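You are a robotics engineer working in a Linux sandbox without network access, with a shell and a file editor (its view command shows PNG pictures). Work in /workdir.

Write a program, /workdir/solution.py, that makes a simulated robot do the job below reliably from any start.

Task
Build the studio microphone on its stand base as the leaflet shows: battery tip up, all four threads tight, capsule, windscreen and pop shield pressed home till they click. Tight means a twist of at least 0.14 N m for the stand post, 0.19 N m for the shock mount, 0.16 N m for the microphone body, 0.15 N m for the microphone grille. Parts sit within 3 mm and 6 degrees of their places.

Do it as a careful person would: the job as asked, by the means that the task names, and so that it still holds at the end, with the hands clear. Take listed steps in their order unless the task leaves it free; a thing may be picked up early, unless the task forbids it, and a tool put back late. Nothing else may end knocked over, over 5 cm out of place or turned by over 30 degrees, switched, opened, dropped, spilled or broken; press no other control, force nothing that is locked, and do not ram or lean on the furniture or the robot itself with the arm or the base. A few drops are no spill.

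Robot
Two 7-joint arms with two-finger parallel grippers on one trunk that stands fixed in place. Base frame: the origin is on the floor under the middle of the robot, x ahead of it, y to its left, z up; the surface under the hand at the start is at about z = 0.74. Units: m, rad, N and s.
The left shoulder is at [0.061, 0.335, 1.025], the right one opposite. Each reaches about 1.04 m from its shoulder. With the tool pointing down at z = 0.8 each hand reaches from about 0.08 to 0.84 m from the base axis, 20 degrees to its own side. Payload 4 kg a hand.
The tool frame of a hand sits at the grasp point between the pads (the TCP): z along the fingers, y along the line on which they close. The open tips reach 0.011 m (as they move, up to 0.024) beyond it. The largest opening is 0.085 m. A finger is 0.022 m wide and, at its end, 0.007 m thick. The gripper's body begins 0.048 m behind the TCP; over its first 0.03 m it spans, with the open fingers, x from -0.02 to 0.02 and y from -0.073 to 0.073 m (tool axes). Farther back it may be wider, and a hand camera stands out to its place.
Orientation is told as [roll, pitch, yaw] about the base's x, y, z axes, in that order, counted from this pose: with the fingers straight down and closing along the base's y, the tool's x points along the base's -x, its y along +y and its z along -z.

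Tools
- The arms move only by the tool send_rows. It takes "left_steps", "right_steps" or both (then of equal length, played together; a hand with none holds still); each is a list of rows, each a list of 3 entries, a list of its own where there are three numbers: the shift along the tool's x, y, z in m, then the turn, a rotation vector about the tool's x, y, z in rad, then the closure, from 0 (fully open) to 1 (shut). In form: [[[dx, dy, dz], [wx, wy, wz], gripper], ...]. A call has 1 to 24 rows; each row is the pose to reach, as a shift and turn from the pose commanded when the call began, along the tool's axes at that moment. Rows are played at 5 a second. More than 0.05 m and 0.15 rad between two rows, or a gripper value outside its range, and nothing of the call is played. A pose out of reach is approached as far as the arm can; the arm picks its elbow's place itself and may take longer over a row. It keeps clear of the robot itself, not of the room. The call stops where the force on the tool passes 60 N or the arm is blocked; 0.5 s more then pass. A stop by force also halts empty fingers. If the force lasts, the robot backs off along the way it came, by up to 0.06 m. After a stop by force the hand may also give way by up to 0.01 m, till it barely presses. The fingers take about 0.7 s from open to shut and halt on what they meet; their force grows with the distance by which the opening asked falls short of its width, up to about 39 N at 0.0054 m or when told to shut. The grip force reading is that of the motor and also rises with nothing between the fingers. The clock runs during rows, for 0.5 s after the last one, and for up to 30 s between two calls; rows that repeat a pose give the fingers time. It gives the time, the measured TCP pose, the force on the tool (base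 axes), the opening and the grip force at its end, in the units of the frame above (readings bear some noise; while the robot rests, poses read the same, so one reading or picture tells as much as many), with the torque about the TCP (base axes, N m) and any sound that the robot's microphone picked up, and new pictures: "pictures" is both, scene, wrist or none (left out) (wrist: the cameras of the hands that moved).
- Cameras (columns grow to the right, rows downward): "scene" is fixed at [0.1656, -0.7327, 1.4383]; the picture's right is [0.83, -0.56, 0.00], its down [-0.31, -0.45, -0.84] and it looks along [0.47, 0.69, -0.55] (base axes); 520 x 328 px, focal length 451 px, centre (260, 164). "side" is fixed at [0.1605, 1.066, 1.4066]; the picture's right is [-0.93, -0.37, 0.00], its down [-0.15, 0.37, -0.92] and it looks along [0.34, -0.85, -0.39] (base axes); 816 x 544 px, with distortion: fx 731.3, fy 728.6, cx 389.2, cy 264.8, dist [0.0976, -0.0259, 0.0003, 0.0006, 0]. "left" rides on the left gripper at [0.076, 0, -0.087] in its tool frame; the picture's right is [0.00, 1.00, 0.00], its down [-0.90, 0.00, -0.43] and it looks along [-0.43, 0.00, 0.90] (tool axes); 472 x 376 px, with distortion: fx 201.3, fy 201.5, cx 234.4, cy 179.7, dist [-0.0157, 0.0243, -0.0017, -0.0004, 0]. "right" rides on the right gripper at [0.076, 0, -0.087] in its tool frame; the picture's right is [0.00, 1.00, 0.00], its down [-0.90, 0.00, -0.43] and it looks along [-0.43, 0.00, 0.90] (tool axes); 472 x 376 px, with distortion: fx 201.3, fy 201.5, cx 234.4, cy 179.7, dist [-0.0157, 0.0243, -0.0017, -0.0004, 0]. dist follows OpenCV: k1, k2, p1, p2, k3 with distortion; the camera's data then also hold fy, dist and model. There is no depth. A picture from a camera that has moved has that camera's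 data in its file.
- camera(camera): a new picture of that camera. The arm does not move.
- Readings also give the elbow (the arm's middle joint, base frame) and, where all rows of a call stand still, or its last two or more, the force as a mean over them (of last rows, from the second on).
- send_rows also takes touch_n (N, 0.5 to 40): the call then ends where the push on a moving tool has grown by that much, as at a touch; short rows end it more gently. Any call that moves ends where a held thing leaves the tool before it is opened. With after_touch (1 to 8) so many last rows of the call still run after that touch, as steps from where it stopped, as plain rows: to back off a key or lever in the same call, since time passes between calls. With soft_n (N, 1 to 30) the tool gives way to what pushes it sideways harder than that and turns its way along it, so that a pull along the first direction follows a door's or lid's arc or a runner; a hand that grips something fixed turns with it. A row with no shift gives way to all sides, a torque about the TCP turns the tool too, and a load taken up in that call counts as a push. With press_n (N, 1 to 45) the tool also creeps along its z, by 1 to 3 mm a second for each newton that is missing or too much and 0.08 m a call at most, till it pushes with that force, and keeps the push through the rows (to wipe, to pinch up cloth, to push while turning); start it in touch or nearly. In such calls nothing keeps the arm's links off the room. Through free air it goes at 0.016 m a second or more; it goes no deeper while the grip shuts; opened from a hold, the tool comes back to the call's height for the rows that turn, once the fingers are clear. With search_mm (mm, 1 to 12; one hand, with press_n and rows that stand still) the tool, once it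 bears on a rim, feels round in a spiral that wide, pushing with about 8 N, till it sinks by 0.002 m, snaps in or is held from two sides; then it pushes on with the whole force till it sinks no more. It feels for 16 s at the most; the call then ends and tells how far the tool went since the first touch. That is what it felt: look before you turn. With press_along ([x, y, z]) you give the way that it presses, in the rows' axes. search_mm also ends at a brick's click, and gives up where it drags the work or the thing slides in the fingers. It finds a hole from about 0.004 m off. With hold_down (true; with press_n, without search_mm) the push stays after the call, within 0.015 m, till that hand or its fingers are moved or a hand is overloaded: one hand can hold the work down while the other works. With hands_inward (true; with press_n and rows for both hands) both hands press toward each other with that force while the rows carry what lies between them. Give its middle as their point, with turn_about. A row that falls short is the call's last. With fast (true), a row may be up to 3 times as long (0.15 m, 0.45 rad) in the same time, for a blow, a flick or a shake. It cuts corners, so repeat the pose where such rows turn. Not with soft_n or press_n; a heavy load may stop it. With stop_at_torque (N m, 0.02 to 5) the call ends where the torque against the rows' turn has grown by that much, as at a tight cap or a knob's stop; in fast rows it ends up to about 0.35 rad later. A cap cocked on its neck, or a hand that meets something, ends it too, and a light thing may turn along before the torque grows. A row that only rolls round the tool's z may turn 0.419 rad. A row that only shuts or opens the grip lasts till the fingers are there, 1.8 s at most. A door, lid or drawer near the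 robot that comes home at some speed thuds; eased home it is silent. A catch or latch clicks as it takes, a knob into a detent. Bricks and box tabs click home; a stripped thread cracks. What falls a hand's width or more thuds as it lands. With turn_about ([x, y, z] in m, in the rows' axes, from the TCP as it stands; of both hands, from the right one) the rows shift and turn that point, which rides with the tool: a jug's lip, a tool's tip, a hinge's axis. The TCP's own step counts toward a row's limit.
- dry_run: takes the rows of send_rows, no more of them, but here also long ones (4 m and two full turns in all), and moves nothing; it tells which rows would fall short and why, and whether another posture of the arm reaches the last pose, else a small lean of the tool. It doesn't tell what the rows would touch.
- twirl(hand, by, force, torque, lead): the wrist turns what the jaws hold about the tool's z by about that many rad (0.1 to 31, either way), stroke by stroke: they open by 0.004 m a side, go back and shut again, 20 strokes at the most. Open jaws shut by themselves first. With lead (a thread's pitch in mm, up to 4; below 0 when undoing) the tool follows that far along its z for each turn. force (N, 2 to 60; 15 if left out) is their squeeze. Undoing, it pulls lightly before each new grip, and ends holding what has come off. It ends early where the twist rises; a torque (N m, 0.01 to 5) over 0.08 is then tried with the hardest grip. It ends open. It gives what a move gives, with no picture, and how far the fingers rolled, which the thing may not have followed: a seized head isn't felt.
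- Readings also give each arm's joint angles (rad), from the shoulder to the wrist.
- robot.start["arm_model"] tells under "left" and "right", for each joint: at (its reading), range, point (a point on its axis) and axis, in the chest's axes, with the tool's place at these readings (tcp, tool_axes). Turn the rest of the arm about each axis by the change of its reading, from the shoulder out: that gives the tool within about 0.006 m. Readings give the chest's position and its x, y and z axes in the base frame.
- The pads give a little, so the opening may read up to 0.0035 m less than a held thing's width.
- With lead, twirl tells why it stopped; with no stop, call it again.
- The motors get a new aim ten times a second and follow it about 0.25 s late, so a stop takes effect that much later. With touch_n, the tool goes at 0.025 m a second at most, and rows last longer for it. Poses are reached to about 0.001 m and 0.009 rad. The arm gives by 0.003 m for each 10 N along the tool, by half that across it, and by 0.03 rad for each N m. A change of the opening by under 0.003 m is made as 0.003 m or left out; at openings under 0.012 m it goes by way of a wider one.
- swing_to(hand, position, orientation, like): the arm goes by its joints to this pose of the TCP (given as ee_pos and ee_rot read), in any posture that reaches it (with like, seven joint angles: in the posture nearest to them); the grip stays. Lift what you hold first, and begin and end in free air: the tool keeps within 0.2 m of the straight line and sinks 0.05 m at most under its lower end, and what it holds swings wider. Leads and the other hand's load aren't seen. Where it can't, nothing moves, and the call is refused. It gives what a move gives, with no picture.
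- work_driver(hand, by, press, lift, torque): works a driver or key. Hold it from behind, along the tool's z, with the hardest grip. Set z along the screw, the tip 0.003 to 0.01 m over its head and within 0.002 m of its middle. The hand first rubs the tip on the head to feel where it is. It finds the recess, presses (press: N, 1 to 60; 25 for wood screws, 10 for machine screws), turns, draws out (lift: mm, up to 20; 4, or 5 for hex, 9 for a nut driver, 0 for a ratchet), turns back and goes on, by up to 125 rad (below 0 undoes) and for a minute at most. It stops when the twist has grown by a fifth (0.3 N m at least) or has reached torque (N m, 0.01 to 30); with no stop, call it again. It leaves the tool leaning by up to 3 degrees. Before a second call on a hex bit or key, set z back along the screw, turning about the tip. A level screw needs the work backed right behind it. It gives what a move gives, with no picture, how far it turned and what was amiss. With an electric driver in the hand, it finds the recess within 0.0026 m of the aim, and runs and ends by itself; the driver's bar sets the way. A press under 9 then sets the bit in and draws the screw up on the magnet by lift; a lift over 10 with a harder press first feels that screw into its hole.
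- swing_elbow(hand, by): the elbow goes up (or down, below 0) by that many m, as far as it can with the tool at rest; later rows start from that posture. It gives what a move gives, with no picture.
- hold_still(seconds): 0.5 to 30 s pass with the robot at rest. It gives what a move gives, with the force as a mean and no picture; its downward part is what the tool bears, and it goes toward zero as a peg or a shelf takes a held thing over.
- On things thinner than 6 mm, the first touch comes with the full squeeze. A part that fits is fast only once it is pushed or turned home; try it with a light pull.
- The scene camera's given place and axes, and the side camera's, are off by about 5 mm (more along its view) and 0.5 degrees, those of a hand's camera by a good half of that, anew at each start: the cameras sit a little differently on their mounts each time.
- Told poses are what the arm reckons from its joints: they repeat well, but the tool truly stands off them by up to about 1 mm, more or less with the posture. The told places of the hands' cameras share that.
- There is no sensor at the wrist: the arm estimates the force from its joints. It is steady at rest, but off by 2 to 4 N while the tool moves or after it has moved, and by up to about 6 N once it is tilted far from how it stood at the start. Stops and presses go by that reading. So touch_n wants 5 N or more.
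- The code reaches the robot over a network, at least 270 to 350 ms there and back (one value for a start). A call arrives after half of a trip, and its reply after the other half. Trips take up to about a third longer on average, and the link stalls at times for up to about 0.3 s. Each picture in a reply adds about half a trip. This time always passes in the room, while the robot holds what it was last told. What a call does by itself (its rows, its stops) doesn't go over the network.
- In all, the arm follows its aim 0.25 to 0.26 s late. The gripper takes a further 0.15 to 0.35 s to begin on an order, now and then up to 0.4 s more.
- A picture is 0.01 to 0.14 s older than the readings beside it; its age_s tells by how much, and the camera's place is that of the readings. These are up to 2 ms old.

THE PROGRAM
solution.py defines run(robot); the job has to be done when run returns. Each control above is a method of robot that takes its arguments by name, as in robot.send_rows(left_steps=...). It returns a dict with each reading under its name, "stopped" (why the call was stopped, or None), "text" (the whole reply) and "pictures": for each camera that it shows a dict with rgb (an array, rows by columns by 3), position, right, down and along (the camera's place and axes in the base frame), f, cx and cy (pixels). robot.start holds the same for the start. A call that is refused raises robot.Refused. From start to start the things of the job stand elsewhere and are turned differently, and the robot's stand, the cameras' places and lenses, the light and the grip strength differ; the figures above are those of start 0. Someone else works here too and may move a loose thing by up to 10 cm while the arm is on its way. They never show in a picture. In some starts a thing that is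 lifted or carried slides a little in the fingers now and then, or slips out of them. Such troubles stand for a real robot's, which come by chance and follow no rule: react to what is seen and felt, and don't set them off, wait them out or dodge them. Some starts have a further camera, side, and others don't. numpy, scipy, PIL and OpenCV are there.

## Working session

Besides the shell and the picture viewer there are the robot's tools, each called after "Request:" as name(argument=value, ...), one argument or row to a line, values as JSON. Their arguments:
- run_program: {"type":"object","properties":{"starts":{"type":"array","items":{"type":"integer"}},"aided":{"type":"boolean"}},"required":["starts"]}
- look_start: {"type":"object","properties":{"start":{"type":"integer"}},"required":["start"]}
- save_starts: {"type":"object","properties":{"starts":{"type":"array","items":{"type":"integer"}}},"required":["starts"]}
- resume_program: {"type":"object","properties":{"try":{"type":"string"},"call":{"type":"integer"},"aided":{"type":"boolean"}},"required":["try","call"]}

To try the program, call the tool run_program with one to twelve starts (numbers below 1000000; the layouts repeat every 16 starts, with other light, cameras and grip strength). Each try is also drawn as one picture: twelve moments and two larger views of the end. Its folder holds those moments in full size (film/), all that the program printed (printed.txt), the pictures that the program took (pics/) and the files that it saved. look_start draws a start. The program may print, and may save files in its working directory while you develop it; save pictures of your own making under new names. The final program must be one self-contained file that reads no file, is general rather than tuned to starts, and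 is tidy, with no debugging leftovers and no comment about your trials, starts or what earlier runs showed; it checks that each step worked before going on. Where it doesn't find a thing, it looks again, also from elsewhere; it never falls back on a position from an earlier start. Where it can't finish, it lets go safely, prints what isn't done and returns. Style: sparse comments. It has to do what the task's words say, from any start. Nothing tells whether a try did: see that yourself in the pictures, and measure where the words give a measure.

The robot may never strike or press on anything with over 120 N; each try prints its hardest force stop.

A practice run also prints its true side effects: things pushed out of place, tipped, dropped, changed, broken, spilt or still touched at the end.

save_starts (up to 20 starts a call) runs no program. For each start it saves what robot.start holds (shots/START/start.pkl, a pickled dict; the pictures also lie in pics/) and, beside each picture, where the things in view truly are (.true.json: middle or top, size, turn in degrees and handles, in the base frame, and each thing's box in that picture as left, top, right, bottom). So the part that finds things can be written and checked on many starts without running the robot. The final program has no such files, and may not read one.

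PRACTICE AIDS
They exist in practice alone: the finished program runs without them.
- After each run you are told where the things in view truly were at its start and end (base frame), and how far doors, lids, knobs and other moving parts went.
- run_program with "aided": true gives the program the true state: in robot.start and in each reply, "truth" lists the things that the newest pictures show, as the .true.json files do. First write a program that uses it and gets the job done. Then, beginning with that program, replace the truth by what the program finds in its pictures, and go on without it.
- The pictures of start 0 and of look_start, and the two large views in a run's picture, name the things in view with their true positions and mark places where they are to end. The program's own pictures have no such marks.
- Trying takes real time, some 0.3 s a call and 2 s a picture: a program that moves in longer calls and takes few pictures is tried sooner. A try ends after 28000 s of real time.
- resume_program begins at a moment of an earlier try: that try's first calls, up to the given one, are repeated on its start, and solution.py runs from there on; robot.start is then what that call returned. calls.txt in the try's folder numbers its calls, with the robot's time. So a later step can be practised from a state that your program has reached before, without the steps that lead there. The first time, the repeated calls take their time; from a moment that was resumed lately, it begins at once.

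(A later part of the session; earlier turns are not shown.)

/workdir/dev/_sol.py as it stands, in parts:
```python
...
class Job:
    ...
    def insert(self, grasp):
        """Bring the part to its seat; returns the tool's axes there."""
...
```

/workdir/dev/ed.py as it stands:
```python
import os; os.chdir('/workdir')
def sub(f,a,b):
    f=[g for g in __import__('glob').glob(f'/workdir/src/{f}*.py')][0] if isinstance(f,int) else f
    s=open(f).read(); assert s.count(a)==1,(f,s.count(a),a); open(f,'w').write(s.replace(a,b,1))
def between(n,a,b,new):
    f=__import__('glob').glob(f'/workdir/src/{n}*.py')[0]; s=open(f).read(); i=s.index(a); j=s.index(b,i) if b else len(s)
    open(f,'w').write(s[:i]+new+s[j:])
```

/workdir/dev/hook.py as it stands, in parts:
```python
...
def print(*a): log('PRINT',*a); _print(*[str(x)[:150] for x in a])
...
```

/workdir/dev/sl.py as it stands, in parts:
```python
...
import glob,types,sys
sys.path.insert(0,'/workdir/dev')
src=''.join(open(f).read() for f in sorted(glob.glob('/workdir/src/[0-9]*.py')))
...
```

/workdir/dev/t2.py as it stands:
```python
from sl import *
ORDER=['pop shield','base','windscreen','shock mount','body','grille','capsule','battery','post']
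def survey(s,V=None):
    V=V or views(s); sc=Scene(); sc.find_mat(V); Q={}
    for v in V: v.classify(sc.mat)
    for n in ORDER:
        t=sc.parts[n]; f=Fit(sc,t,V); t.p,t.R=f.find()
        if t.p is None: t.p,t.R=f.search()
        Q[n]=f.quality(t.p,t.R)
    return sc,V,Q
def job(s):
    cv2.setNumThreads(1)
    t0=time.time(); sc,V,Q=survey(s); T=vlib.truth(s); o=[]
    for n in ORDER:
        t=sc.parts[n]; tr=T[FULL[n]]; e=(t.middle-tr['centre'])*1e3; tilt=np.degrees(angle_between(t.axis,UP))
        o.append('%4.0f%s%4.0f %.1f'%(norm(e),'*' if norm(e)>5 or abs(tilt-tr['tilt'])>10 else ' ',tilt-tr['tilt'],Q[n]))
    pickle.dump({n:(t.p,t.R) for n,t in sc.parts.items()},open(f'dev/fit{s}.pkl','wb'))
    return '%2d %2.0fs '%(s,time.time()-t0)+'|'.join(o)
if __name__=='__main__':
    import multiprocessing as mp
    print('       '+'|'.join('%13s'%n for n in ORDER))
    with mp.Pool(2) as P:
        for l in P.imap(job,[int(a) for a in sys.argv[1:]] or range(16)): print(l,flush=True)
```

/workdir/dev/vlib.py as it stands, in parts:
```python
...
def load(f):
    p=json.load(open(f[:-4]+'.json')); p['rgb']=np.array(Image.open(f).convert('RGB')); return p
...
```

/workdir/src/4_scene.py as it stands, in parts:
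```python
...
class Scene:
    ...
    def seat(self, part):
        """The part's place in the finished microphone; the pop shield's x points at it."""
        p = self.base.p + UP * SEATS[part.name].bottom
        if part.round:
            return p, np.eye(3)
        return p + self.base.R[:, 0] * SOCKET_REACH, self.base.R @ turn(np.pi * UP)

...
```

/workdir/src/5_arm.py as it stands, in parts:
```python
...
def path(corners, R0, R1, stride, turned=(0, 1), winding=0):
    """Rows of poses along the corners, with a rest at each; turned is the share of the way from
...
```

Request:
run_program(
  starts=[0,4,6,10,11,12,13,14,15,18,21,23],
  aided=true,
)

```text
start 0: the program ran to its end; ended at 37 s after 18 calls; force stops 0; side effects: none; picture: runs/026_start0/film.png
truly, at the start (base frame, m): stand base middle [0.546, 0.045, 0.766], turned 112.0 degrees; microphone battery middle [0.737, 0.115, 0.777], turned -111.0 degrees; stand post middle [0.628, -0.08, 0.763], turned -160.0 degrees; shock mount middle [0.741, -0.021, 0.769], turned -29.0 degrees; microphone body middle [0.74, 0.228, 0.774], turned -103.0 degrees; microphone capsule middle [0.745, -0.155, 0.765], turned 79.0 degrees; microphone grille middle [0.776, -0.377, 0.762], turned 82.0 degrees; foam windscreen middle [0.643, -0.208, 0.779], turned -98.0 degrees; pop shield middle [0.687, 0.265, 0.861], turned -89.0 degrees
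truly, at the end (base frame, m): stand base middle [0.546, 0.045, 0.766], turned 112.0 degrees; microphone battery middle [0.737, 0.115, 0.777], turned -111.0 degrees; stand post middle [0.628, -0.08, 0.763], turned -160.0 degrees; shock mount middle [0.741, -0.021, 0.769], turned -29.0 degrees; microphone body middle [0.74, 0.228, 0.774], turned -103.0 degrees; microphone capsule middle [0.745, -0.155, 0.765], turned 79.0 degrees; microphone grille middle [0.776, -0.377, 0.762], turned 82.0 degrees; foam windscreen middle [0.643, -0.208, 0.779], turned -98.0 degrees; pop shield middle [0.687, 0.265, 0.861], turned -89.0 degrees; album middle [0.598, -0.405, 0.748], turned -95.0 degrees; tuner box middle [0.483, -0.378, 0.749], turned -3.0 degrees; yellow plug middle [0.589, 0.581, 0.747], turned -90.0 degrees; yellow plug middle [0.589, 0.621, 0.747], turned -90.0 degrees; mailer left inner wall middle [0.463, -0.476, 0.741], turned to 0.0 degrees (shut 90.0, open 0.0); blue plug middle [0.604, 0.537, 0.747], turned -90.0 degrees; plectrum tin middle [0.378, -0.38, 0.748], turned -84.0 degrees
truly, parts that move: mailer left back ear turns from 90 (shut) to 0 (open) degrees: 0 at the start, 0 to 0 on the way, 0 at the end; mailer back wall turns from 90 (shut) to 0 (open) degrees: -0 at the start, -0 to -0 on the way, -0 at the end; mailer left outer wall turns from 90 (shut) to 0 (open) degrees: 0 at the start, 0 to 0 on the way, 0 at the end; mailer left wall top turns from 90 (shut) to 0 (open) degrees: 0 at the start, 0 to 0 on the way, 0 at the end; mailer left lid wing turns from 90 (shut) to 0 (open) degrees: 0 at the start, 0 to 0 on the way, 0 at the end; mailer lid turns from 90 (shut) to 0 (open) degrees: -0 at the start, -0 to -0 on the way, -0 at the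 end; mailer left inner wall turns from 90 (shut) to 0 (open) degrees: 0 at the start, 0 to 0 on the way, 0 at the end
f.survey()
    ~~~~~~~~~~~^^
  File "solution.py", line 1168, in survey
    part.p, part.R = Fit(scene, part, views).find()
                     ~~~~~~~~~~~~~~~~~~~~~~~~~~~~^^
  File "solution.py", line 577, in find
    slots = [(scene.holder.p, scene.holder.R)] + [scene.seat(thing)] * ("windscreen" not in scene.parts)
                                                  ~~~~~~~~~~^^^^^^^
  File "solution.py", line 692, in seat
    p = self.base.p + UP * SEATS[part.name].bottom
        ~~~~~~~~~~~~^~~~~~~~~~~~~~~~~~~~~~~~~~~~~~
TypeError: unsupported operand type(s) for +: 'NoneType' and 'float'

start 4: the program ran to its end; ended at 38 s after 18 calls; force stops 0; side effects: none; picture: runs/026_start4/film.png
truly, at the start (base frame, m): stand base middle [0.507, 0.076, 0.768], turned 67.0 degrees; microphone battery middle [0.665, 0.13, 0.777], turned -170.0 degrees; stand post middle [0.692, 0.286, 0.763], turned -63.0 degrees; shock mount middle [0.535, 0.274, 0.769], turned 18.0 degrees; microphone body middle [0.662, 0.058, 0.774], turned -100.0 degrees; microphone capsule middle [0.543, -0.181, 0.765], turned -61.0 degrees; microphone grille middle [0.689, -0.14, 0.774], turned 110.0 degrees; foam windscreen middle [0.664, -0.025, 0.779], turned -136.0 degrees; pop shield middle [0.642, 0.299, 0.861], turned -93.0 degrees
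truly, at the end (base frame, m): stand base middle [0.507, 0.076, 0.768], turned 67.0 degrees; microphone battery middle [0.665, 0.13, 0.777], turned -170.0 degrees; stand post middle [0.692, 0.286, 0.763], turned -63.0 degrees; shock mount middle [0.535, 0.274, 0.769], turned 18.0 degrees; microphone body middle [0.662, 0.058, 0.774], turned -100.0 degrees; microphone capsule middle [0.543, -0.181, 0.765], turned -61.0 degrees; microphone grille middle [0.689, -0.14, 0.774], turned 110.0 degrees; foam windscreen middle [0.664, -0.025, 0.779], turned -136.0 degrees; pop shield middle [0.642, 0.299, 0.861], turned -93.0 degrees; album middle [0.548, -0.405, 0.748], turned -95.0 degrees; tuner box middle [0.433, -0.378, 0.749], turned -3.0 degrees; yellow plug middle [0.539, 0.581, 0.747], turned -90.0 degrees; yellow plug middle [0.539, 0.621, 0.747], turned -90.0 degrees; blue plug middle [0.554, 0.537, 0.747], turned -90.0 degrees; blue plug middle [0.554, 0.497, 0.747], turned -90.0 degrees; yellow patch lead middle [0.659, 0.602, 0.743]
truly, parts that move: mailer left back ear turns from 90 (shut) to 0 (open) degrees: 0 at the start, 0 to 0 on the way, 0 at the end; mailer left lid wing turns from 90 (shut) to 0 (open) degrees: 0 at the start, 0 to 0 on the way, 0 at the end; mailer back wall turns from 90 (shut) to 0 (open) degrees: -0 at the start, -0 to -0 on the way, -0 at the end; mailer lid turns from 90 (shut) to 0 (open) degrees: -0 at the start, -0 to -0 on the way, -0 at the end; mailer left outer wall turns from 90 (shut) to 0 (open) degrees: 0 at the start, 0 to 0 on the way, 0 at the end; mailer left wall top turns from 90 (shut) to 0 (open) degrees: 0 at the start, 0 to 0 on the way, 0 at the end; mailer left inner wall turns from 90 (shut) to 0 (open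) degrees: 0 at the start, 0 to 0 on the way, 0 at the end
f.survey()
    ~~~~~~~~~~~^^
  File "solution.py", line 1168, in survey
    part.p, part.R = Fit(scene, part, views).find()
                     ~~~~~~~~~~~~~~~~~~~~~~~~~~~~^^
  File "solution.py", line 577, in find
    slots = [(scene.holder.p, scene.holder.R)] + [scene.seat(thing)] * ("windscreen" not in scene.parts)
                                                  ~~~~~~~~~~^^^^^^^
  File "solution.py", line 692, in seat
    p = self.base.p + UP * SEATS[part.name].bottom
        ~~~~~~~~~~~~^~~~~~~~~~~~~~~~~~~~~~~~~~~~~~
TypeError: unsupported operand type(s) for +: 'NoneType' and 'float'

start 6: the program ran to its end; ended at 38 s after 18 calls; force stops 0; side effects: none; picture: runs/026_start6/film.png
truly, at the start (base frame, m): stand base middle [0.517, -0.128, 0.77], turned -164.0 degrees; microphone battery middle [0.52, -0.268, 0.777], turned 16.0 degrees; stand post middle [0.476, 0.155, 0.763], turned -126.0 degrees; shock mount middle [0.63, 0.119, 0.769], turned 65.0 degrees; microphone body middle [0.453, 0.088, 0.774], turned -132.0 degrees; microphone capsule middle [0.469, -0.278, 0.765], turned -142.0 degrees; microphone grille middle [0.65, -0.065, 0.774], turned 165.0 degrees; foam windscreen middle [0.646, -0.316, 0.779], turned 28.0 degrees; pop shield middle [0.561, 0.13, 0.861], turned -87.0 degrees
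truly, at the end (base frame, m): stand base middle [0.517, -0.128, 0.77], turned -164.0 degrees; microphone battery middle [0.52, -0.268, 0.777], turned 16.0 degrees; stand post middle [0.476, 0.155, 0.763], turned -126.0 degrees; shock mount middle [0.63, 0.119, 0.769], turned 65.0 degrees; microphone body middle [0.453, 0.088, 0.774], turned -132.0 degrees; microphone capsule middle [0.469, -0.278, 0.765], turned -142.0 degrees; microphone grille middle [0.65, -0.065, 0.774], turned 165.0 degrees; foam windscreen middle [0.646, -0.316, 0.779], turned 28.0 degrees; pop shield middle [0.561, 0.13, 0.861], turned -87.0 degrees; leaflet middle [0.794, -0.088, 0.885], turned -87.0 degrees; patch bay middle [0.536, 0.695, 0.766], turned -90.0 degrees; microphone board middle [0.71, -0.092, 0.754], turned -87.0 degrees; album middle [0.498, -0.505, 0.748], turned -95.0 degrees; yellow plug middle [0.489, 0.521, 0.747], turned -90.0 degrees; green plug middle [0.662, 0.603, 0.747], turned 0.0 degrees; yellow plug middle [0.489, 0.481, 0.747], turned -90.0 degrees
truly, parts that move: mailer left lid wing turns from 90 (shut) to 0 (open) degrees: 0 at the start, 0 to 0 on the way, 0 at the end; mailer left back ear turns from 90 (shut) to 0 (open) degrees: 0 at the start, 0 to 0 on the way, 0 at the end; mailer left wall top turns from 90 (shut) to 0 (open) degrees: 0 at the start, 0 to 0 on the way, 0 at the end; mailer left inner wall turns from 90 (shut) to 0 (open) degrees: 0 at the start, 0 to 0 on the way, 0 at the end; mailer left outer wall turns from 90 (shut) to 0 (open) degrees: 0 at the start, 0 to 0 on the way, 0 at the end
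f.survey()
    ~~~~~~~~~~~^^
  File "solution.py", line 1168, in survey
    part.p, part.R = Fit(scene, part, views).find()
                     ~~~~~~~~~~~~~~~~~~~~~~~~~~~~^^
  File "solution.py", line 577, in find
    slots = [(scene.holder.p, scene.holder.R)] + [scene.seat(thing)] * ("windscreen" not in scene.parts)
                                                  ~~~~~~~~~~^^^^^^^
  File "solution.py", line 692, in seat
    p = self.base.p + UP * SEATS[part.name].bottom
        ~~~~~~~~~~~~^~~~~~~~~~~~~~~~~~~~~~~~~~~~~~
TypeError: unsupported operand type(s) for +: 'NoneType' and 'float'

start 10: the program ran to its end; ended at 38 s after 19 calls; force stops 0; side effects: none; picture: runs/026_start10/film.png
truly, at the start (base frame, m): stand base middle [0.535, -0.015, 0.77], turned -89.0 degrees; microphone battery middle [0.47, -0.278, 0.777], turned 0.0 degrees; stand post middle [0.464, 0.078, 0.763], turned -83.0 degrees; shock mount middle [0.507, 0.253, 0.769], turned -22.0 degrees; microphone body middle [0.645, 0.207, 0.774], turned -24.0 degrees; microphone capsule middle [0.592, -0.317, 0.753], turned -86.0 degrees; microphone grille middle [0.451, -0.169, 0.773], turned -179.0 degrees; foam windscreen middle [0.57, -0.18, 0.779], turned -172.0 degrees; pop shield middle [0.569, 0.213, 0.861], turned -89.0 degrees
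truly, at the end (base frame, m): stand base middle [0.535, -0.015, 0.77], turned -89.0 degrees; microphone battery middle [0.47, -0.278, 0.777], turned 0.0 degrees; stand post middle [0.464, 0.078, 0.763], turned -83.0 degrees; shock mount middle [0.507, 0.253, 0.769], turned -22.0 degrees; microphone body middle [0.645, 0.207, 0.774], turned -24.0 degrees; microphone capsule middle [0.592, -0.317, 0.753], turned -86.0 degrees; microphone grille middle [0.451, -0.169, 0.773], turned -179.0 degrees; foam windscreen middle [0.57, -0.18, 0.779], turned -172.0 degrees; pop shield middle [0.569, 0.213, 0.861], turned -89.0 degrees; patch bay middle [0.536, 0.695, 0.766], turned -90.0 degrees; album middle [0.498, -0.505, 0.748], turned -95.0 degrees; yellow plug middle [0.489, 0.521, 0.747], turned -90.0 degrees; green plug middle [0.662, 0.603, 0.747], turned 0.0 degrees; yellow plug middle [0.489, 0.481, 0.747], turned -90.0 degrees; yellow patch lead middle [0.609, 0.501, 0.743]; leaflet middle [0.796, -0.01, 0.885], turned -89.0 degrees
truly, parts that move: mailer left lid wing turns from 90 (shut) to 0 (open) degrees: 0 at the start, 0 to 0 on the way, 0 at the end; mailer left back ear turns from 90 (shut) to 0 (open) degrees: 0 at the start, 0 to 0 on the way, 0 at the end; mailer left wall top turns from 90 (shut) to 0 (open) degrees: 0 at the start, 0 to 0 on the way, 0 at the end; mailer left inner wall turns from 90 (shut) to 0 (open) degrees: 0 at the start, 0 to 0 on the way, 0 at the end; mailer left outer wall turns from 90 (shut) to 0 (open) degrees: 0 at the start, 0 to 0 on the way, 0 at the end
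f.survey()
    ~~~~~~~~~~~^^
  File "solution.py", line 1168, in survey
    part.p, part.R = Fit(scene, part, views).find()
                     ~~~~~~~~~~~~~~~~~~~~~~~~~~~~^^
  File "solution.py", line 577, in find
    slots = [(scene.holder.p, scene.holder.R)] + [scene.seat(thing)] * ("windscreen" not in scene.parts)
                                                  ~~~~~~~~~~^^^^^^^
  File "solution.py", line 692, in seat
    p = self.base.p + UP * SEATS[part.name].bottom
        ~~~~~~~~~~~~^~~~~~~~~~~~~~~~~~~~~~~~~~~~~~
TypeError: unsupported operand type(s) for +: 'NoneType' and 'float'

start 11: the program ran to its end; ended at 44 s after 20 calls; force stops 0; side effects: none; picture: runs/026_start11/film.png
truly, at the start (base frame, m): stand base middle [0.532, -0.114, 0.77], turned 166.0 degrees; microphone battery middle [0.718, -0.37, 0.777], turned 80.0 degrees; stand post middle [0.494, 0.153, 0.751], turned 168.0 degrees; shock mount middle [0.574, 0.109, 0.769], turned 38.0 degrees; microphone body middle [0.704, -0.063, 0.774], turned -31.0 degrees; microphone capsule middle [0.662, -0.379, 0.765], turned 118.0 degrees; microphone grille middle [0.638, -0.283, 0.774], turned 93.0 degrees; foam windscreen middle [0.714, -0.192, 0.779], turned 113.0 degrees; pop shield middle [0.637, 0.12, 0.861], turned -90.0 degrees; blue plug middle [0.554, 0.297, 0.747], turned -90.0 degrees; blue plug middle [0.554, 0.337, 0.747], turned -90.0 degrees; yellow plug middle [0.539, 0.381, 0.747], turned -90.0 degrees; yellow plug middle [0.539, 0.421, 0.747], turned -90.0 degrees; blue patch lead middle [0.674, 0.317, 0.743]
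truly, at the end (base frame, m): stand base middle [0.532, -0.114, 0.77], turned 166.0 degrees; microphone battery middle [0.718, -0.37, 0.777], turned 80.0 degrees; stand post middle [0.494, 0.153, 0.751], turned 168.0 degrees; shock mount middle [0.574, 0.109, 0.769], turned 38.0 degrees; microphone body middle [0.704, -0.063, 0.774], turned -31.0 degrees; microphone capsule middle [0.662, -0.379, 0.765], turned 118.0 degrees; microphone grille middle [0.638, -0.283, 0.774], turned 93.0 degrees; foam windscreen middle [0.714, -0.192, 0.779], turned 113.0 degrees; pop shield middle [0.637, 0.12, 0.861], turned -90.0 degrees; patch bay middle [0.586, 0.595, 0.766], turned -90.0 degrees; leaflet middle [0.86, -0.108, 0.885], turned -90.0 degrees; microphone board middle [0.776, -0.108, 0.754], turned -90.0 degrees; yellow plug middle [0.539, 0.421, 0.747], turned -90.0 degrees; green plug middle [0.712, 0.503, 0.747], turned 0.0 degrees; yellow plug middle [0.539, 0.381, 0.747], turned -90.0 degrees; album middle [0.548, -0.605, 0.748], turned -95.0 degrees
truly, parts that move: mailer left inner wall turns from 90 (shut) to 0 (open) degrees: 0 at the start, 0 to 0 on the way, 0 at the end; mailer left back ear turns from 90 (shut) to 0 (open) degrees: 0 at the start, 0 to 0 on the way, 0 at the end; mailer left wall top turns from 90 (shut) to 0 (open) degrees: 0 at the start, 0 to 0 on the way, 0 at the end; mailer left lid wing turns from 90 (shut) to 0 (open) degrees: 0 at the start, 0 to 0 on the way, 0 at the end
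f.survey()
    ~~~~~~~~~~~^^
  File "solution.py", line 1168, in survey
    part.p, part.R = Fit(scene, part, views).find()
                     ~~~~~~~~~~~~~~~~~~~~~~~~~~~~^^
  File "solution.py", line 577, in find
    slots = [(scene.holder.p, scene.holder.R)] + [scene.seat(thing)] * ("windscreen" not in scene.parts)
                                                  ~~~~~~~~~~^^^^^^^
  File "solution.py", line 692, in seat
    p = self.base.p + UP * SEATS[part.name].bottom
        ~~~~~~~~~~~~^~~~~~~~~~~~~~~~~~~~~~~~~~~~~~
TypeError: unsupported operand type(s) for +: 'NoneType' and 'float'

start 12: the program ran to its end; ended at 41 s after 19 calls; force stops 0; side effects: none; picture: runs/026_start12/film.png
truly, at the start (base frame, m): stand base middle [0.619, 0.064, 0.77], turned 97.0 degrees; microphone battery middle [0.586, -0.187, 0.777], turned 127.0 degrees; stand post middle [0.569, 0.246, 0.763], turned -171.0 degrees; shock mount middle [0.754, 0.153, 0.769], turned -51.0 degrees; microphone body middle [0.755, 0.037, 0.774], turned 64.0 degrees; microphone capsule middle [0.646, -0.168, 0.765], turned 90.0 degrees; microphone grille middle [0.731, -0.066, 0.774], turned -162.0 degrees; foam windscreen middle [0.737, -0.207, 0.779], turned 83.0 degrees; pop shield middle [0.676, 0.278, 0.861], turned -89.0 degrees
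truly, at the end (base frame, m): stand base middle [0.619, 0.064, 0.77], turned 97.0 degrees; microphone battery middle [0.586, -0.187, 0.777], turned 127.0 degrees; stand post middle [0.569, 0.246, 0.763], turned -171.0 degrees; shock mount middle [0.754, 0.153, 0.769], turned -51.0 degrees; microphone body middle [0.755, 0.037, 0.774], turned 64.0 degrees; microphone capsule middle [0.646, -0.168, 0.765], turned 90.0 degrees; microphone grille middle [0.731, -0.066, 0.774], turned -162.0 degrees; foam windscreen middle [0.737, -0.207, 0.779], turned 83.0 degrees; pop shield middle [0.676, 0.278, 0.861], turned -89.0 degrees; album middle [0.598, -0.455, 0.748], turned -95.0 degrees; tuner box middle [0.483, -0.428, 0.749], turned -3.0 degrees; yellow plug middle [0.589, 0.571, 0.747], turned -90.0 degrees; yellow plug middle [0.589, 0.531, 0.747], turned -90.0 degrees; patch bay middle [0.636, 0.745, 0.766], turned -90.0 degrees; blue plug middle [0.604, 0.487, 0.747], turned -90.0 degrees; plectrum tin middle [0.378, -0.43, 0.748], turned -84.0 degrees
truly, parts that move: mailer left back ear turns from 90 (shut) to 0 (open) degrees: 0 at the start, 0 to 0 on the way, 0 at the end; mailer left outer wall turns from 90 (shut) to 0 (open) degrees: 0 at the start, 0 to 0 on the way, 0 at the end; mailer left wall top turns from 90 (shut) to 0 (open) degrees: 0 at the start, 0 to 0 on the way, 0 at the end; mailer left inner wall turns from 90 (shut) to 0 (open) degrees: 0 at the start, 0 to 0 on the way, 0 at the end; mailer left lid wing turns from 90 (shut) to 0 (open) degrees: 0 at the start, 0 to 0 on the way, 0 at the end; mailer back wall turns from 90 (shut) to 0 (open) degrees: -0 at the start, -0 to -0 on the way, -0 at the end
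f.survey()
    ~~~~~~~~~~~^^
  File "solution.py", line 1168, in survey
    part.p, part.R = Fit(scene, part, views).find()
                     ~~~~~~~~~~~~~~~~~~~~~~~~~~~~^^
  File "solution.py", line 577, in find
    slots = [(scene.holder.p, scene.holder.R)] + [scene.seat(thing)] * ("windscreen" not in scene.parts)
                                                  ~~~~~~~~~~^^^^^^^
  File "solution.py", line 692, in seat
    p = self.base.p + UP * SEATS[part.name].bottom
        ~~~~~~~~~~~~^~~~~~~~~~~~~~~~~~~~~~~~~~~~~~
TypeError: unsupported operand type(s) for +: 'NoneType' and 'float'

start 13: the program ran to its end; ended at 41 s after 20 calls; force stops 0; side effects: none; picture: runs/026_start13/film.png
truly, at the start (base frame, m): stand base middle [0.519, 0.185, 0.767], turned 147.0 degrees; microphone battery middle [0.503, -0.125, 0.777], turned -17.0 degrees; stand post middle [0.69, -0.17, 0.763], turned 36.0 degrees; shock mount middle [0.707, -0.034, 0.769], turned -95.0 degrees; microphone body middle [0.624, -0.012, 0.774], turned 7.0 degrees; microphone capsule middle [0.687, -0.269, 0.765], turned -115.0 degrees; microphone grille middle [0.614, -0.226, 0.78], turned -93.0 degrees; foam windscreen middle [0.526, -0.364, 0.779], turned -109.0 degrees; pop shield middle [0.639, 0.131, 0.861], turned -93.0 degrees; blue plug middle [0.554, 0.347, 0.747], turned -90.0 degrees
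truly, at the end (base frame, m): stand base middle [0.519, 0.185, 0.767], turned 147.0 degrees; microphone battery middle [0.503, -0.125, 0.777], turned -17.0 degrees; stand post middle [0.69, -0.17, 0.763], turned 36.0 degrees; shock mount middle [0.707, -0.034, 0.769], turned -95.0 degrees; microphone body middle [0.624, -0.012, 0.774], turned 7.0 degrees; microphone capsule middle [0.687, -0.269, 0.765], turned -115.0 degrees; microphone grille middle [0.614, -0.226, 0.78], turned -93.0 degrees; foam windscreen middle [0.526, -0.364, 0.779], turned -109.0 degrees; pop shield middle [0.639, 0.131, 0.861], turned -93.0 degrees; patch bay middle [0.586, 0.645, 0.766], turned -90.0 degrees; leaflet middle [0.851, -0.107, 0.885], turned -93.0 degrees; microphone board middle [0.767, -0.103, 0.754], turned -93.0 degrees; yellow plug middle [0.539, 0.471, 0.747], turned -90.0 degrees; album middle [0.548, -0.555, 0.748], turned -95.0 degrees; yellow plug middle [0.539, 0.431, 0.747], turned -90.0 degrees; green plug middle [0.712, 0.553, 0.747], turned 0.0 degrees
truly, parts that move: mailer left back ear turns from 90 (shut) to 0 (open) degrees: 0 at the start, 0 to 0 on the way, 0 at the end; mailer left inner wall turns from 90 (shut) to 0 (open) degrees: 0 at the start, 0 to 0 on the way, 0 at the end; mailer left lid wing turns from 90 (shut) to 0 (open) degrees: 0 at the start, 0 to 0 on the way, 0 at the end; mailer left wall top turns from 90 (shut) to 0 (open) degrees: 0 at the start, 0 to 0 on the way, 0 at the end; mailer left outer wall turns from 90 (shut) to 0 (open) degrees: 0 at the start, 0 to 0 on the way, 0 at the end
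f.survey()
    ~~~~~~~~~~~^^
  File "solution.py", line 1168, in survey
    part.p, part.R = Fit(scene, part, views).find()
                     ~~~~~~~~~~~~~~~~~~~~~~~~~~~~^^
  File "solution.py", line 577, in find
    slots = [(scene.holder.p, scene.holder.R)] + [scene.seat(thing)] * ("windscreen" not in scene.parts)
                                                  ~~~~~~~~~~^^^^^^^
  File "solution.py", line 692, in seat
    p = self.base.p + UP * SEATS[part.name].bottom
        ~~~~~~~~~~~~^~~~~~~~~~~~~~~~~~~~~~~~~~~~~~
TypeError: unsupported operand type(s) for +: 'NoneType' and 'float'

start 14: the program ran to its end; ended at 38 s after 18 calls; force stops 0; side effects: none; picture: runs/026_start14/film.png
truly, at the start (base frame, m): stand base middle [0.685, -0.068, 0.77], turned 176.0 degrees; microphone battery middle [0.57, -0.305, 0.777], turned -24.0 degrees; stand post middle [0.709, 0.066, 0.763], turned -136.0 degrees; shock mount middle [0.717, 0.216, 0.769], turned 85.0 degrees; microphone body middle [0.573, 0.158, 0.774], turned 0.0 degrees; microphone capsule middle [0.569, -0.231, 0.765], turned -180.0 degrees; microphone grille middle [0.644, -0.245, 0.774], turned 154.0 degrees; foam windscreen middle [0.694, -0.314, 0.779], turned 86.0 degrees; pop shield middle [0.653, 0.165, 0.861], turned -85.0 degrees
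truly, at the end (base frame, m): stand base middle [0.685, -0.068, 0.77], turned 176.0 degrees; microphone battery middle [0.57, -0.305, 0.777], turned -24.0 degrees; stand post middle [0.709, 0.066, 0.763], turned -136.0 degrees; shock mount middle [0.717, 0.216, 0.769], turned 85.0 degrees; microphone body middle [0.573, 0.158, 0.774], turned 0.0 degrees; microphone capsule middle [0.569, -0.231, 0.765], turned -180.0 degrees; microphone grille middle [0.644, -0.245, 0.774], turned 154.0 degrees; foam windscreen middle [0.694, -0.314, 0.779], turned 86.0 degrees; pop shield middle [0.653, 0.165, 0.861], turned -85.0 degrees; album middle [0.598, -0.505, 0.748], turned -95.0 degrees; tuner box middle [0.483, -0.478, 0.749], turned -3.0 degrees; patch bay middle [0.636, 0.695, 0.766], turned -90.0 degrees; yellow plug middle [0.589, 0.521, 0.747], turned -90.0 degrees; yellow plug middle [0.589, 0.481, 0.747], turned -90.0 degrees; blue plug middle [0.604, 0.437, 0.747], turned -90.0 degrees; plectrum tin middle [0.378, -0.48, 0.748], turned -84.0 degrees
truly, parts that move: mailer left back ear turns from 90 (shut) to 0 (open) degrees: 0 at the start, 0 to 0 on the way, 0 at the end; mailer left wall top turns from 90 (shut) to 0 (open) degrees: 0 at the start, 0 to 0 on the way, 0 at the end; mailer left inner wall turns from 90 (shut) to 0 (open) degrees: 0 at the start, 0 to 0 on the way, 0 at the end; mailer left outer wall turns from 90 (shut) to 0 (open) degrees: 0 at the start, 0 to 0 on the way, 0 at the end; mailer left lid wing turns from 90 (shut) to 0 (open) degrees: 0 at the start, 0 to 0 on the way, 0 at the end
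f.survey()
    ~~~~~~~~~~~^^
  File "solution.py", line 1168, in survey
    part.p, part.R = Fit(scene, part, views).find()
                     ~~~~~~~~~~~~~~~~~~~~~~~~~~~~^^
  File "solution.py", line 577, in find
    slots = [(scene.holder.p, scene.holder.R)] + [scene.seat(thing)] * ("windscreen" not in scene.parts)
                                                  ~~~~~~~~~~^^^^^^^
  File "solution.py", line 692, in seat
    p = self.base.p + UP * SEATS[part.name].bottom
        ~~~~~~~~~~~~^~~~~~~~~~~~~~~~~~~~~~~~~~~~~~
TypeError: unsupported operand type(s) for +: 'NoneType' and 'float'

start 15: the program ran to its end; ended at 37 s after 18 calls; force stops 0; side effects: none; picture: runs/026_start15/film.png
truly, at the start (base frame, m): stand base middle [0.644, 0.076, 0.77], turned -89.0 degrees; microphone battery middle [0.562, -0.039, 0.777], turned -6.0 degrees; stand post middle [0.539, 0.201, 0.758], turned 150.0 degrees; shock mount middle [0.602, 0.271, 0.769], turned 9.0 degrees; microphone body middle [0.75, -0.069, 0.774], turned -170.0 degrees; microphone capsule middle [0.622, -0.042, 0.765], turned -174.0 degrees; microphone grille middle [0.676, -0.054, 0.78], turned -89.0 degrees; foam windscreen middle [0.541, -0.194, 0.774], turned -117.0 degrees; pop shield middle [0.678, 0.304, 0.861], turned -89.0 degrees; tuner box middle [0.483, -0.378, 0.749], turned -3.0 degrees; plectrum tin middle [0.378, -0.38, 0.748], turned -84.0 degrees
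truly, at the end (base frame, m): stand base middle [0.644, 0.076, 0.77], turned -89.0 degrees; microphone battery middle [0.562, -0.039, 0.777], turned -6.0 degrees; stand post middle [0.539, 0.201, 0.758], turned 150.0 degrees; shock mount middle [0.602, 0.271, 0.769], turned 9.0 degrees; microphone body middle [0.75, -0.069, 0.774], turned -170.0 degrees; microphone capsule middle [0.622, -0.042, 0.765], turned -174.0 degrees; microphone grille middle [0.676, -0.054, 0.78], turned -89.0 degrees; foam windscreen middle [0.541, -0.194, 0.774], turned -117.0 degrees; pop shield middle [0.678, 0.304, 0.861], turned -89.0 degrees; album middle [0.598, -0.405, 0.748], turned -95.0 degrees; tuner box middle [0.483, -0.378, 0.749], turned -3.0 degrees; yellow plug middle [0.589, 0.581, 0.747], turned -90.0 degrees; yellow plug middle [0.589, 0.621, 0.747], turned -90.0 degrees; mailer left inner wall middle [0.463, -0.476, 0.741], turned to 0.0 degrees (shut 90.0, open 0.0); blue plug middle [0.604, 0.537, 0.747], turned -90.0 degrees; plectrum tin middle [0.378, -0.38, 0.748], turned -84.0 degrees
truly, parts that move: mailer left back ear turns from 90 (shut) to 0 (open) degrees: 0 at the start, 0 to 0 on the way, 0 at the end; mailer back wall turns from 90 (shut) to 0 (open) degrees: -0 at the start, -0 to -0 on the way, -0 at the end; mailer left outer wall turns from 90 (shut) to 0 (open) degrees: 0 at the start, 0 to 0 on the way, 0 at the end; mailer left wall top turns from 90 (shut) to 0 (open) degrees: 0 at the start, 0 to 0 on the way, 0 at the end; mailer left lid wing turns from 90 (shut) to 0 (open) degrees: 0 at the start, 0 to 0 on the way, 0 at the end; mailer lid turns from 90 (shut) to 0 (open) degrees: -0 at the start, -0 to -0 on the way, -0 at the end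; mailer left inner wall turns from 90 (shut) to 0 (open) degrees: 0 at the start, 0 to 0 on the way, 0 at the end
f.survey()
    ~~~~~~~~~~~^^
  File "solution.py", line 1168, in survey
    part.p, part.R = Fit(scene, part, views).find()
                     ~~~~~~~~~~~~~~~~~~~~~~~~~~~~^^
  File "solution.py", line 577, in find
    slots = [(scene.holder.p, scene.holder.R)] + [scene.seat(thing)] * ("windscreen" not in scene.parts)
                                                  ~~~~~~~~~~^^^^^^^
  File "solution.py", line 692, in seat
    p = self.base.p + UP * SEATS[part.name].bottom
        ~~~~~~~~~~~~^~~~~~~~~~~~~~~~~~~~~~~~~~~~~~
TypeError: unsupported operand type(s) for +: 'NoneType' and 'float'

start 18: the program ran to its end; ended at 40 s after 19 calls; force stops 0; side effects: none; picture: runs/026_start18/film.png
truly, at the start (base frame, m): stand base middle [0.635, -0.015, 0.77], turned -90.0 degrees; microphone battery middle [0.761, -0.122, 0.777], turned -109.0 degrees; stand post middle [0.736, 0.133, 0.763], turned -93.0 degrees; shock mount middle [0.571, 0.149, 0.769], turned -117.0 degrees; microphone body middle [0.756, 0.208, 0.774], turned -149.0 degrees; microphone capsule middle [0.74, -0.257, 0.765], turned -145.0 degrees; microphone grille middle [0.677, -0.126, 0.774], turned -56.0 degrees; foam windscreen middle [0.556, -0.292, 0.776], turned -7.0 degrees; pop shield middle [0.673, 0.213, 0.861], turned -90.0 degrees; blue plug middle [0.604, 0.397, 0.747], turned -90.0 degrees; blue plug middle [0.604, 0.437, 0.747], turned -90.0 degrees; yellow plug middle [0.589, 0.481, 0.747], turned -90.0 degrees; yellow plug middle [0.589, 0.521, 0.747], turned -90.0 degrees; blue patch lead middle [0.724, 0.417, 0.743]
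truly, at the end (base frame, m): stand base middle [0.635, -0.015, 0.77], turned -90.0 degrees; microphone battery middle [0.761, -0.122, 0.777], turned -109.0 degrees; stand post middle [0.736, 0.133, 0.763], turned -93.0 degrees; shock mount middle [0.571, 0.149, 0.769], turned -117.0 degrees; microphone body middle [0.756, 0.208, 0.774], turned -149.0 degrees; microphone capsule middle [0.74, -0.257, 0.765], turned -145.0 degrees; microphone grille middle [0.677, -0.126, 0.774], turned -56.0 degrees; foam windscreen middle [0.556, -0.292, 0.776], turned -7.0 degrees; pop shield middle [0.673, 0.213, 0.861], turned -90.0 degrees; album middle [0.598, -0.505, 0.748], turned -95.0 degrees; tuner box middle [0.483, -0.478, 0.749], turned -3.0 degrees; patch bay middle [0.636, 0.695, 0.766], turned -90.0 degrees; yellow plug middle [0.589, 0.521, 0.747], turned -90.0 degrees; yellow plug middle [0.589, 0.481, 0.747], turned -90.0 degrees; blue plug middle [0.604, 0.437, 0.747], turned -90.0 degrees; plectrum tin middle [0.378, -0.48, 0.748], turned -84.0 degrees
truly, parts that move: mailer left back ear turns from 90 (shut) to 0 (open) degrees: 0 at the start, 0 to 0 on the way, 0 at the end; mailer left wall top turns from 90 (shut) to 0 (open) degrees: 0 at the start, 0 to 0 on the way, 0 at the end; mailer left inner wall turns from 90 (shut) to 0 (open) degrees: 0 at the start, 0 to 0 on the way, 0 at the end; mailer left outer wall turns from 90 (shut) to 0 (open) degrees: 0 at the start, 0 to 0 on the way, 0 at the end; mailer left lid wing turns from 90 (shut) to 0 (open) degrees: 0 at the start, 0 to 0 on the way, 0 at the end
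f.survey()
    ~~~~~~~~~~~^^
  File "solution.py", line 1168, in survey
    part.p, part.R = Fit(scene, part, views).find()
                     ~~~~~~~~~~~~~~~~~~~~~~~~~~~~^^
  File "solution.py", line 577, in find
    slots = [(scene.holder.p, scene.holder.R)] + [scene.seat(thing)] * ("windscreen" not in scene.parts)
                                                  ~~~~~~~~~~^^^^^^^
  File "solution.py", line 692, in seat
    p = self.base.p + UP * SEATS[part.name].bottom
        ~~~~~~~~~~~~^~~~~~~~~~~~~~~~~~~~~~~~~~~~~~
TypeError: unsupported operand type(s) for +: 'NoneType' and 'float'

start 21: the program ran to its end; ended at 40 s after 19 calls; force stops 0; side effects: none; picture: runs/026_start21/film.png
truly, at the start (base frame, m): stand base middle [0.534, 0.026, 0.77], turned -90.0 degrees; microphone battery middle [0.482, -0.174, 0.777], turned 98.0 degrees; stand post middle [0.45, 0.295, 0.763], turned -114.0 degrees; shock mount middle [0.51, 0.289, 0.769], turned -91.0 degrees; microphone body middle [0.642, 0.21, 0.774], turned 36.0 degrees; microphone capsule middle [0.406, -0.135, 0.753], turned -148.0 degrees; microphone grille middle [0.466, -0.309, 0.768], turned -93.0 degrees; foam windscreen middle [0.603, -0.111, 0.779], turned 18.0 degrees; pop shield middle [0.571, 0.254, 0.861], turned -90.0 degrees; tuner box middle [0.383, -0.378, 0.749], turned -3.0 degrees; album middle [0.498, -0.405, 0.748], turned -95.0 degrees; plectrum tin middle [0.278, -0.38, 0.748], turned -84.0 degrees
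truly, at the end (base frame, m): stand base middle [0.534, 0.026, 0.77], turned -90.0 degrees; microphone battery middle [0.482, -0.174, 0.777], turned 98.0 degrees; stand post middle [0.45, 0.295, 0.763], turned -114.0 degrees; shock mount middle [0.51, 0.289, 0.769], turned -91.0 degrees; microphone body middle [0.642, 0.21, 0.774], turned 36.0 degrees; microphone capsule middle [0.406, -0.135, 0.753], turned -148.0 degrees; microphone grille middle [0.466, -0.309, 0.768], turned -93.0 degrees; foam windscreen middle [0.603, -0.111, 0.779], turned 18.0 degrees; pop shield middle [0.571, 0.254, 0.861], turned -90.0 degrees; album middle [0.498, -0.405, 0.748], turned -95.0 degrees; yellow plug middle [0.489, 0.581, 0.747], turned -90.0 degrees; yellow plug middle [0.489, 0.621, 0.747], turned -90.0 degrees; blue plug middle [0.504, 0.537, 0.747], turned -90.0 degrees; yellow patch lead middle [0.609, 0.602, 0.743]; tuner box middle [0.383, -0.378, 0.749], turned -3.0 degrees; blue plug middle [0.504, 0.497, 0.747], turned -90.0 degrees
truly, parts that move: mailer left lid wing turns from 90 (shut) to 0 (open) degrees: 0 at the start, 0 to 0 on the way, 0 at the end; mailer lid turns from 90 (shut) to 0 (open) degrees: -0 at the start, -0 to -0 on the way, -0 at the end; mailer left back ear turns from 90 (shut) to 0 (open) degrees: 0 at the start, 0 to 0 on the way, 0 at the end; mailer back wall turns from 90 (shut) to 0 (open) degrees: -0 at the start, -0 to -0 on the way, -0 at the end; mailer tuck flap turns from 90 (shut) to 0 (open) degrees: -0 at the start, -0 to -0 on the way, -0 at the end; mailer left outer wall turns from 90 (shut) to 0 (open) degrees: 0 at the start, 0 to 0 on the way, 0 at the end; mailer left inner wall turns from 90 (shut) to 0 (open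) degrees: 0 at the start, 0 to 0 on the way, 0 at the end
f.survey()
    ~~~~~~~~~~~^^
  File "solution.py", line 1168, in survey
    part.p, part.R = Fit(scene, part, views).find()
                     ~~~~~~~~~~~~~~~~~~~~~~~~~~~~^^
  File "solution.py", line 577, in find
    slots = [(scene.holder.p, scene.holder.R)] + [scene.seat(thing)] * ("windscreen" not in scene.parts)
                                                  ~~~~~~~~~~^^^^^^^
  File "solution.py", line 692, in seat
    p = self.base.p + UP * SEATS[part.name].bottom
        ~~~~~~~~~~~~^~~~~~~~~~~~~~~~~~~~~~~~~~~~~~
TypeError: unsupported operand type(s) for +: 'NoneType' and 'float'

start 23: the program ran to its end; ended at 53 s after 22 calls; force stops 0; side effects: none; picture: runs/026_start23/film.png
truly, at the start (base frame, m): stand base middle [0.579, -0.103, 0.768], turned -4.0 degrees; microphone battery middle [0.753, 0.016, 0.777], turned 77.0 degrees; stand post middle [0.629, -0.262, 0.763], turned 99.0 degrees; shock mount middle [0.584, 0.136, 0.769], turned 48.0 degrees; microphone body middle [0.768, -0.178, 0.774], turned -150.0 degrees; microphone capsule middle [0.793, -0.053, 0.765], turned 1.0 degrees; microphone grille middle [0.494, -0.459, 0.762], turned 63.0 degrees; foam windscreen middle [0.751, -0.321, 0.779], turned -134.0 degrees; pop shield middle [0.695, 0.119, 0.861], turned -90.0 degrees; blue plug middle [0.604, 0.297, 0.747], turned -90.0 degrees
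truly, at the end (base frame, m): stand base middle [0.579, -0.103, 0.768], turned -4.0 degrees; microphone battery middle [0.753, 0.016, 0.777], turned 77.0 degrees; stand post middle [0.629, -0.262, 0.763], turned 99.0 degrees; shock mount middle [0.584, 0.136, 0.769], turned 48.0 degrees; microphone body middle [0.768, -0.178, 0.774], turned -150.0 degrees; microphone capsule middle [0.793, -0.053, 0.765], turned 1.0 degrees; microphone grille middle [0.494, -0.459, 0.762], turned 63.0 degrees; foam windscreen middle [0.751, -0.321, 0.779], turned -134.0 degrees; pop shield middle [0.695, 0.119, 0.861], turned -90.0 degrees; patch bay middle [0.636, 0.595, 0.766], turned -90.0 degrees; leaflet middle [0.915, -0.111, 0.885], turned -90.0 degrees; microphone board middle [0.832, -0.11, 0.754], turned -90.0 degrees; yellow plug middle [0.589, 0.421, 0.747], turned -90.0 degrees; album middle [0.598, -0.605, 0.748], turned -95.0 degrees; tuner box middle [0.483, -0.578, 0.749], turned -3.0 degrees; yellow plug middle [0.589, 0.381, 0.747], turned -90.0 degrees
truly, parts that move: mailer left inner wall turns from 90 (shut) to 0 (open) degrees: 0 at the start, 0 to 0 on the way, 0 at the end; mailer left wall top turns from 90 (shut) to 0 (open) degrees: 0 at the start, 0 to 0 on the way, 0 at the end; mailer left back ear turns from 90 (shut) to 0 (open) degrees: 0 at the start, 0 to 0 on the way, 0 at the end; mailer left outer wall turns from 90 (shut) to 0 (open) degrees: 0 at the start, 0 to 0 on the way, 0 at the end
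f.survey()
    ~~~~~~~~~~~^^
  File "solution.py", line 1168, in survey
    part.p, part.R = Fit(scene, part, views).find()
                     ~~~~~~~~~~~~~~~~~~~~~~~~~~~~^^
  File "solution.py", line 577, in find
    slots = [(scene.holder.p, scene.holder.R)] + [scene.seat(thing)] * ("windscreen" not in scene.parts)
                                                  ~~~~~~~~~~^^^^^^^
  File "solution.py", line 692, in seat
    p = self.base.p + UP * SEATS[part.name].bottom
        ~~~~~~~~~~~~^~~~~~~~~~~~~~~~~~~~~~~~~~~~~~
TypeError: unsupported operand type(s) for +: 'NoneType' and 'float'
```

```bash
cd /workdir; export OMP_NUM_THREADS=1 OPENBLAS_NUM_THREADS=1; cat > /tmp/e.py <<'E'
import sys; sys.path.insert(0,'/workdir/dev')
from ed import *
sub(4,'''            slots = [(scene.holder.p, scene.holder.R)] + [scene.seat(thing)] * ("windscreen" not in scene.parts)
''','''            slots = [(scene.holder.p, scene.holder.R)]
            if "windscreen" not in scene.parts and scene.base.p is not None:
                slots.append(scene.seat(thing))
''')
E
python3 /tmp/e.py
python3 dev/t2.py 0 15; python3 - <<'E'
import pickle
s=pickle.load(open('/workdir/shots/0/start.pkl','rb')); print(s.keys()); print(s['pictures']['left'].keys()); print(s['text'][:200])
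E
cat dev/vlib.py; cat src/2_colours.py | head -20
```

```text
          pop shield|         base|   windscreen|  shock mount|         body|       grille|      capsule|      battery|         post
 0  7s    4   -0 2.5|   1   -2 3.4|   2    0 3.2|   1    0 2.7|   1   -1 2.6|   3   -1 2.6|   3   -0 2.1|   0    0 2.4|   1    0 2.0
15  7s    4   -1 2.6|   6*   0 3.3|   5*  -1 3.4|   5*   0 2.6|   5   -1 2.1|   4    0 1.9|   6*  -7 2.2|   6*   3 1.5|   5*  -6 1.1
dict_keys(['stopped', 'text', 'time_s', 'left_ee_pos', 'left_ee_rot', 'left_ft_force', 'left_ft_torque', 'left_finger_gap', 'left_finger_force', 'left_joint angles', 'left_elbow', 'right_ee_pos', 'right_ee_rot', 'right_ft_force', 'right_ft_torque', 'right_finger_gap', 'right_finger_force', 'right_joint angles', 'right_elbow', 'chest position', 'chest axes', 'pictures', 'arm_model'])
dict_keys(['position', 'right', 'down', 'along', 'f', 'cx', 'cy', 'fy', 'dist', 'model', 'age_s', 'rgb'])
time_s: 0.0
left_ee_pos: [0.4184, 0.1888, 1.1542]
left_ee_rot: [0.0, 0.001, 0.0]
left_ft_force: [0.0, 0.0, 0.0]
left_ft_torque: [0.0, 0.0, 0.0]
left_finger_gap: 0.0853
left_finger_force: 0.2
left_join
import numpy as np, cv2, json, glob
from PIL import Image
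def load(f):
    p=json.load(open(f[:-4]+'.json')); p['rgb']=np.array(Image.open(f).convert('RGB')); return p
def proj(p,P):
    P=np.asarray(P,float); d=P-np.array(p['position'])
    z=d@np.array(p['along']); x=d@np.array(p['right'])/z; y=d@np.array(p['down'])/z
    k1,k2,p1,p2,k3=p.get('dist',[0]*5); r2=x*x+y*y; k=1+k1*r2+k2*r2*r2+k3*r2**3
    xd=x*k+2*p1*x*y+p2*(r2+2*x*x); yd=y*k+p1*(r2+2*y*y)+2*p2*x*y
    return np.stack([p['f']*xd+p['cx'],p.get('fy',p['f'])*yd+p['cy']],-1)
def ortho(p,z,x0,x1,y0,y1,res):
    X,Y=np.meshgrid(np.arange(x1,x0,-res),np.arange(y1,y0,-res),indexing='ij')
    uv=proj(p,np.stack([X,Y,np.full_like(X,z)],-1)).astype(np.float32)-0.5
    return cv2.remap(p['rgb'],uv[...,0],uv[...,1],cv2.INTER_CUBIC)
def truth(s):
    th={}
    for f in glob.glob(f'/workdir/shots/{s}/pics/*.true.json'):
        for t in json.load(open(f))['things']: th[t['name']]=t
    return th


# ---------------------------------------------------------------- pictures

# Log colours as warmth, tint, lightness and grain, once the wood and the mat in a picture are
# brought to GROUND_COLOURS. Each row is a Gaussian of one material: its weight before wood and
# before anything else (metal mirrors what it stands on), four means and four spreads.
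COLOURS = np.array([
    [UNKNOWN, 0.05, 0.05, 0.10, 0.00, 4.4, -2.2, 0.600, 0.400, 0.90, 1.00],
    [WOOD, 0.81, 0.81, 0.40, -0.03, 4.9, -3.3, 0.039, 0.018, 0.16, 0.31],
    [WOOD, 0.19, 0.19, 0.36, -0.03, 4.6, -2.3, 0.083, 0.024, 0.29, 0.67],
    [TEAL, 0.94, 0.94, -0.11, -0.16, 4.6, -3.4, 0.025, 0.019, 0.16, 0.34],
    [TEAL, 0.06, 0.06, -0.09, -0.14, 4.4, -2.3, 0.034, 0.024, 0.30, 0.77],
    [PAPER, 0.84, 0.84, 0.08, -0.04, 5.2, -3.1, 0.027, 0.017, 0.16, 0.68],
    [PAPER, 0.16, 0.16, 0.10, -0.04, 4.3, -2.1, 0.057, 0.027, 0.46, 0.62],
    [GREY, 1.00, 1.00, 0.03, -0.02, 4.2, -3.2, 0.029, 0.019, 0.16, 0.56],
    [BLACK, 0.71, 0.57, 0.08, -0.02, 3.8, -2.7, 0.067, 0.030, 0.26, 0.64],
    [BLACK, 0.29, 0.43, 0.13, -0.04, 3.4, -1.8, 0.150, 0.055, 0.48, 0.52],
    [CORD, 1.00, 1.00, 0.31, 0.37, 3.2, -1.3, 0.135, 0.199, 0.54, 0.44],
    [STEEL, 0.60, 0.36, 0.13, -0.04, 4.6, -2.5, 0.094, 0.024, 0.22, 0.55],
```

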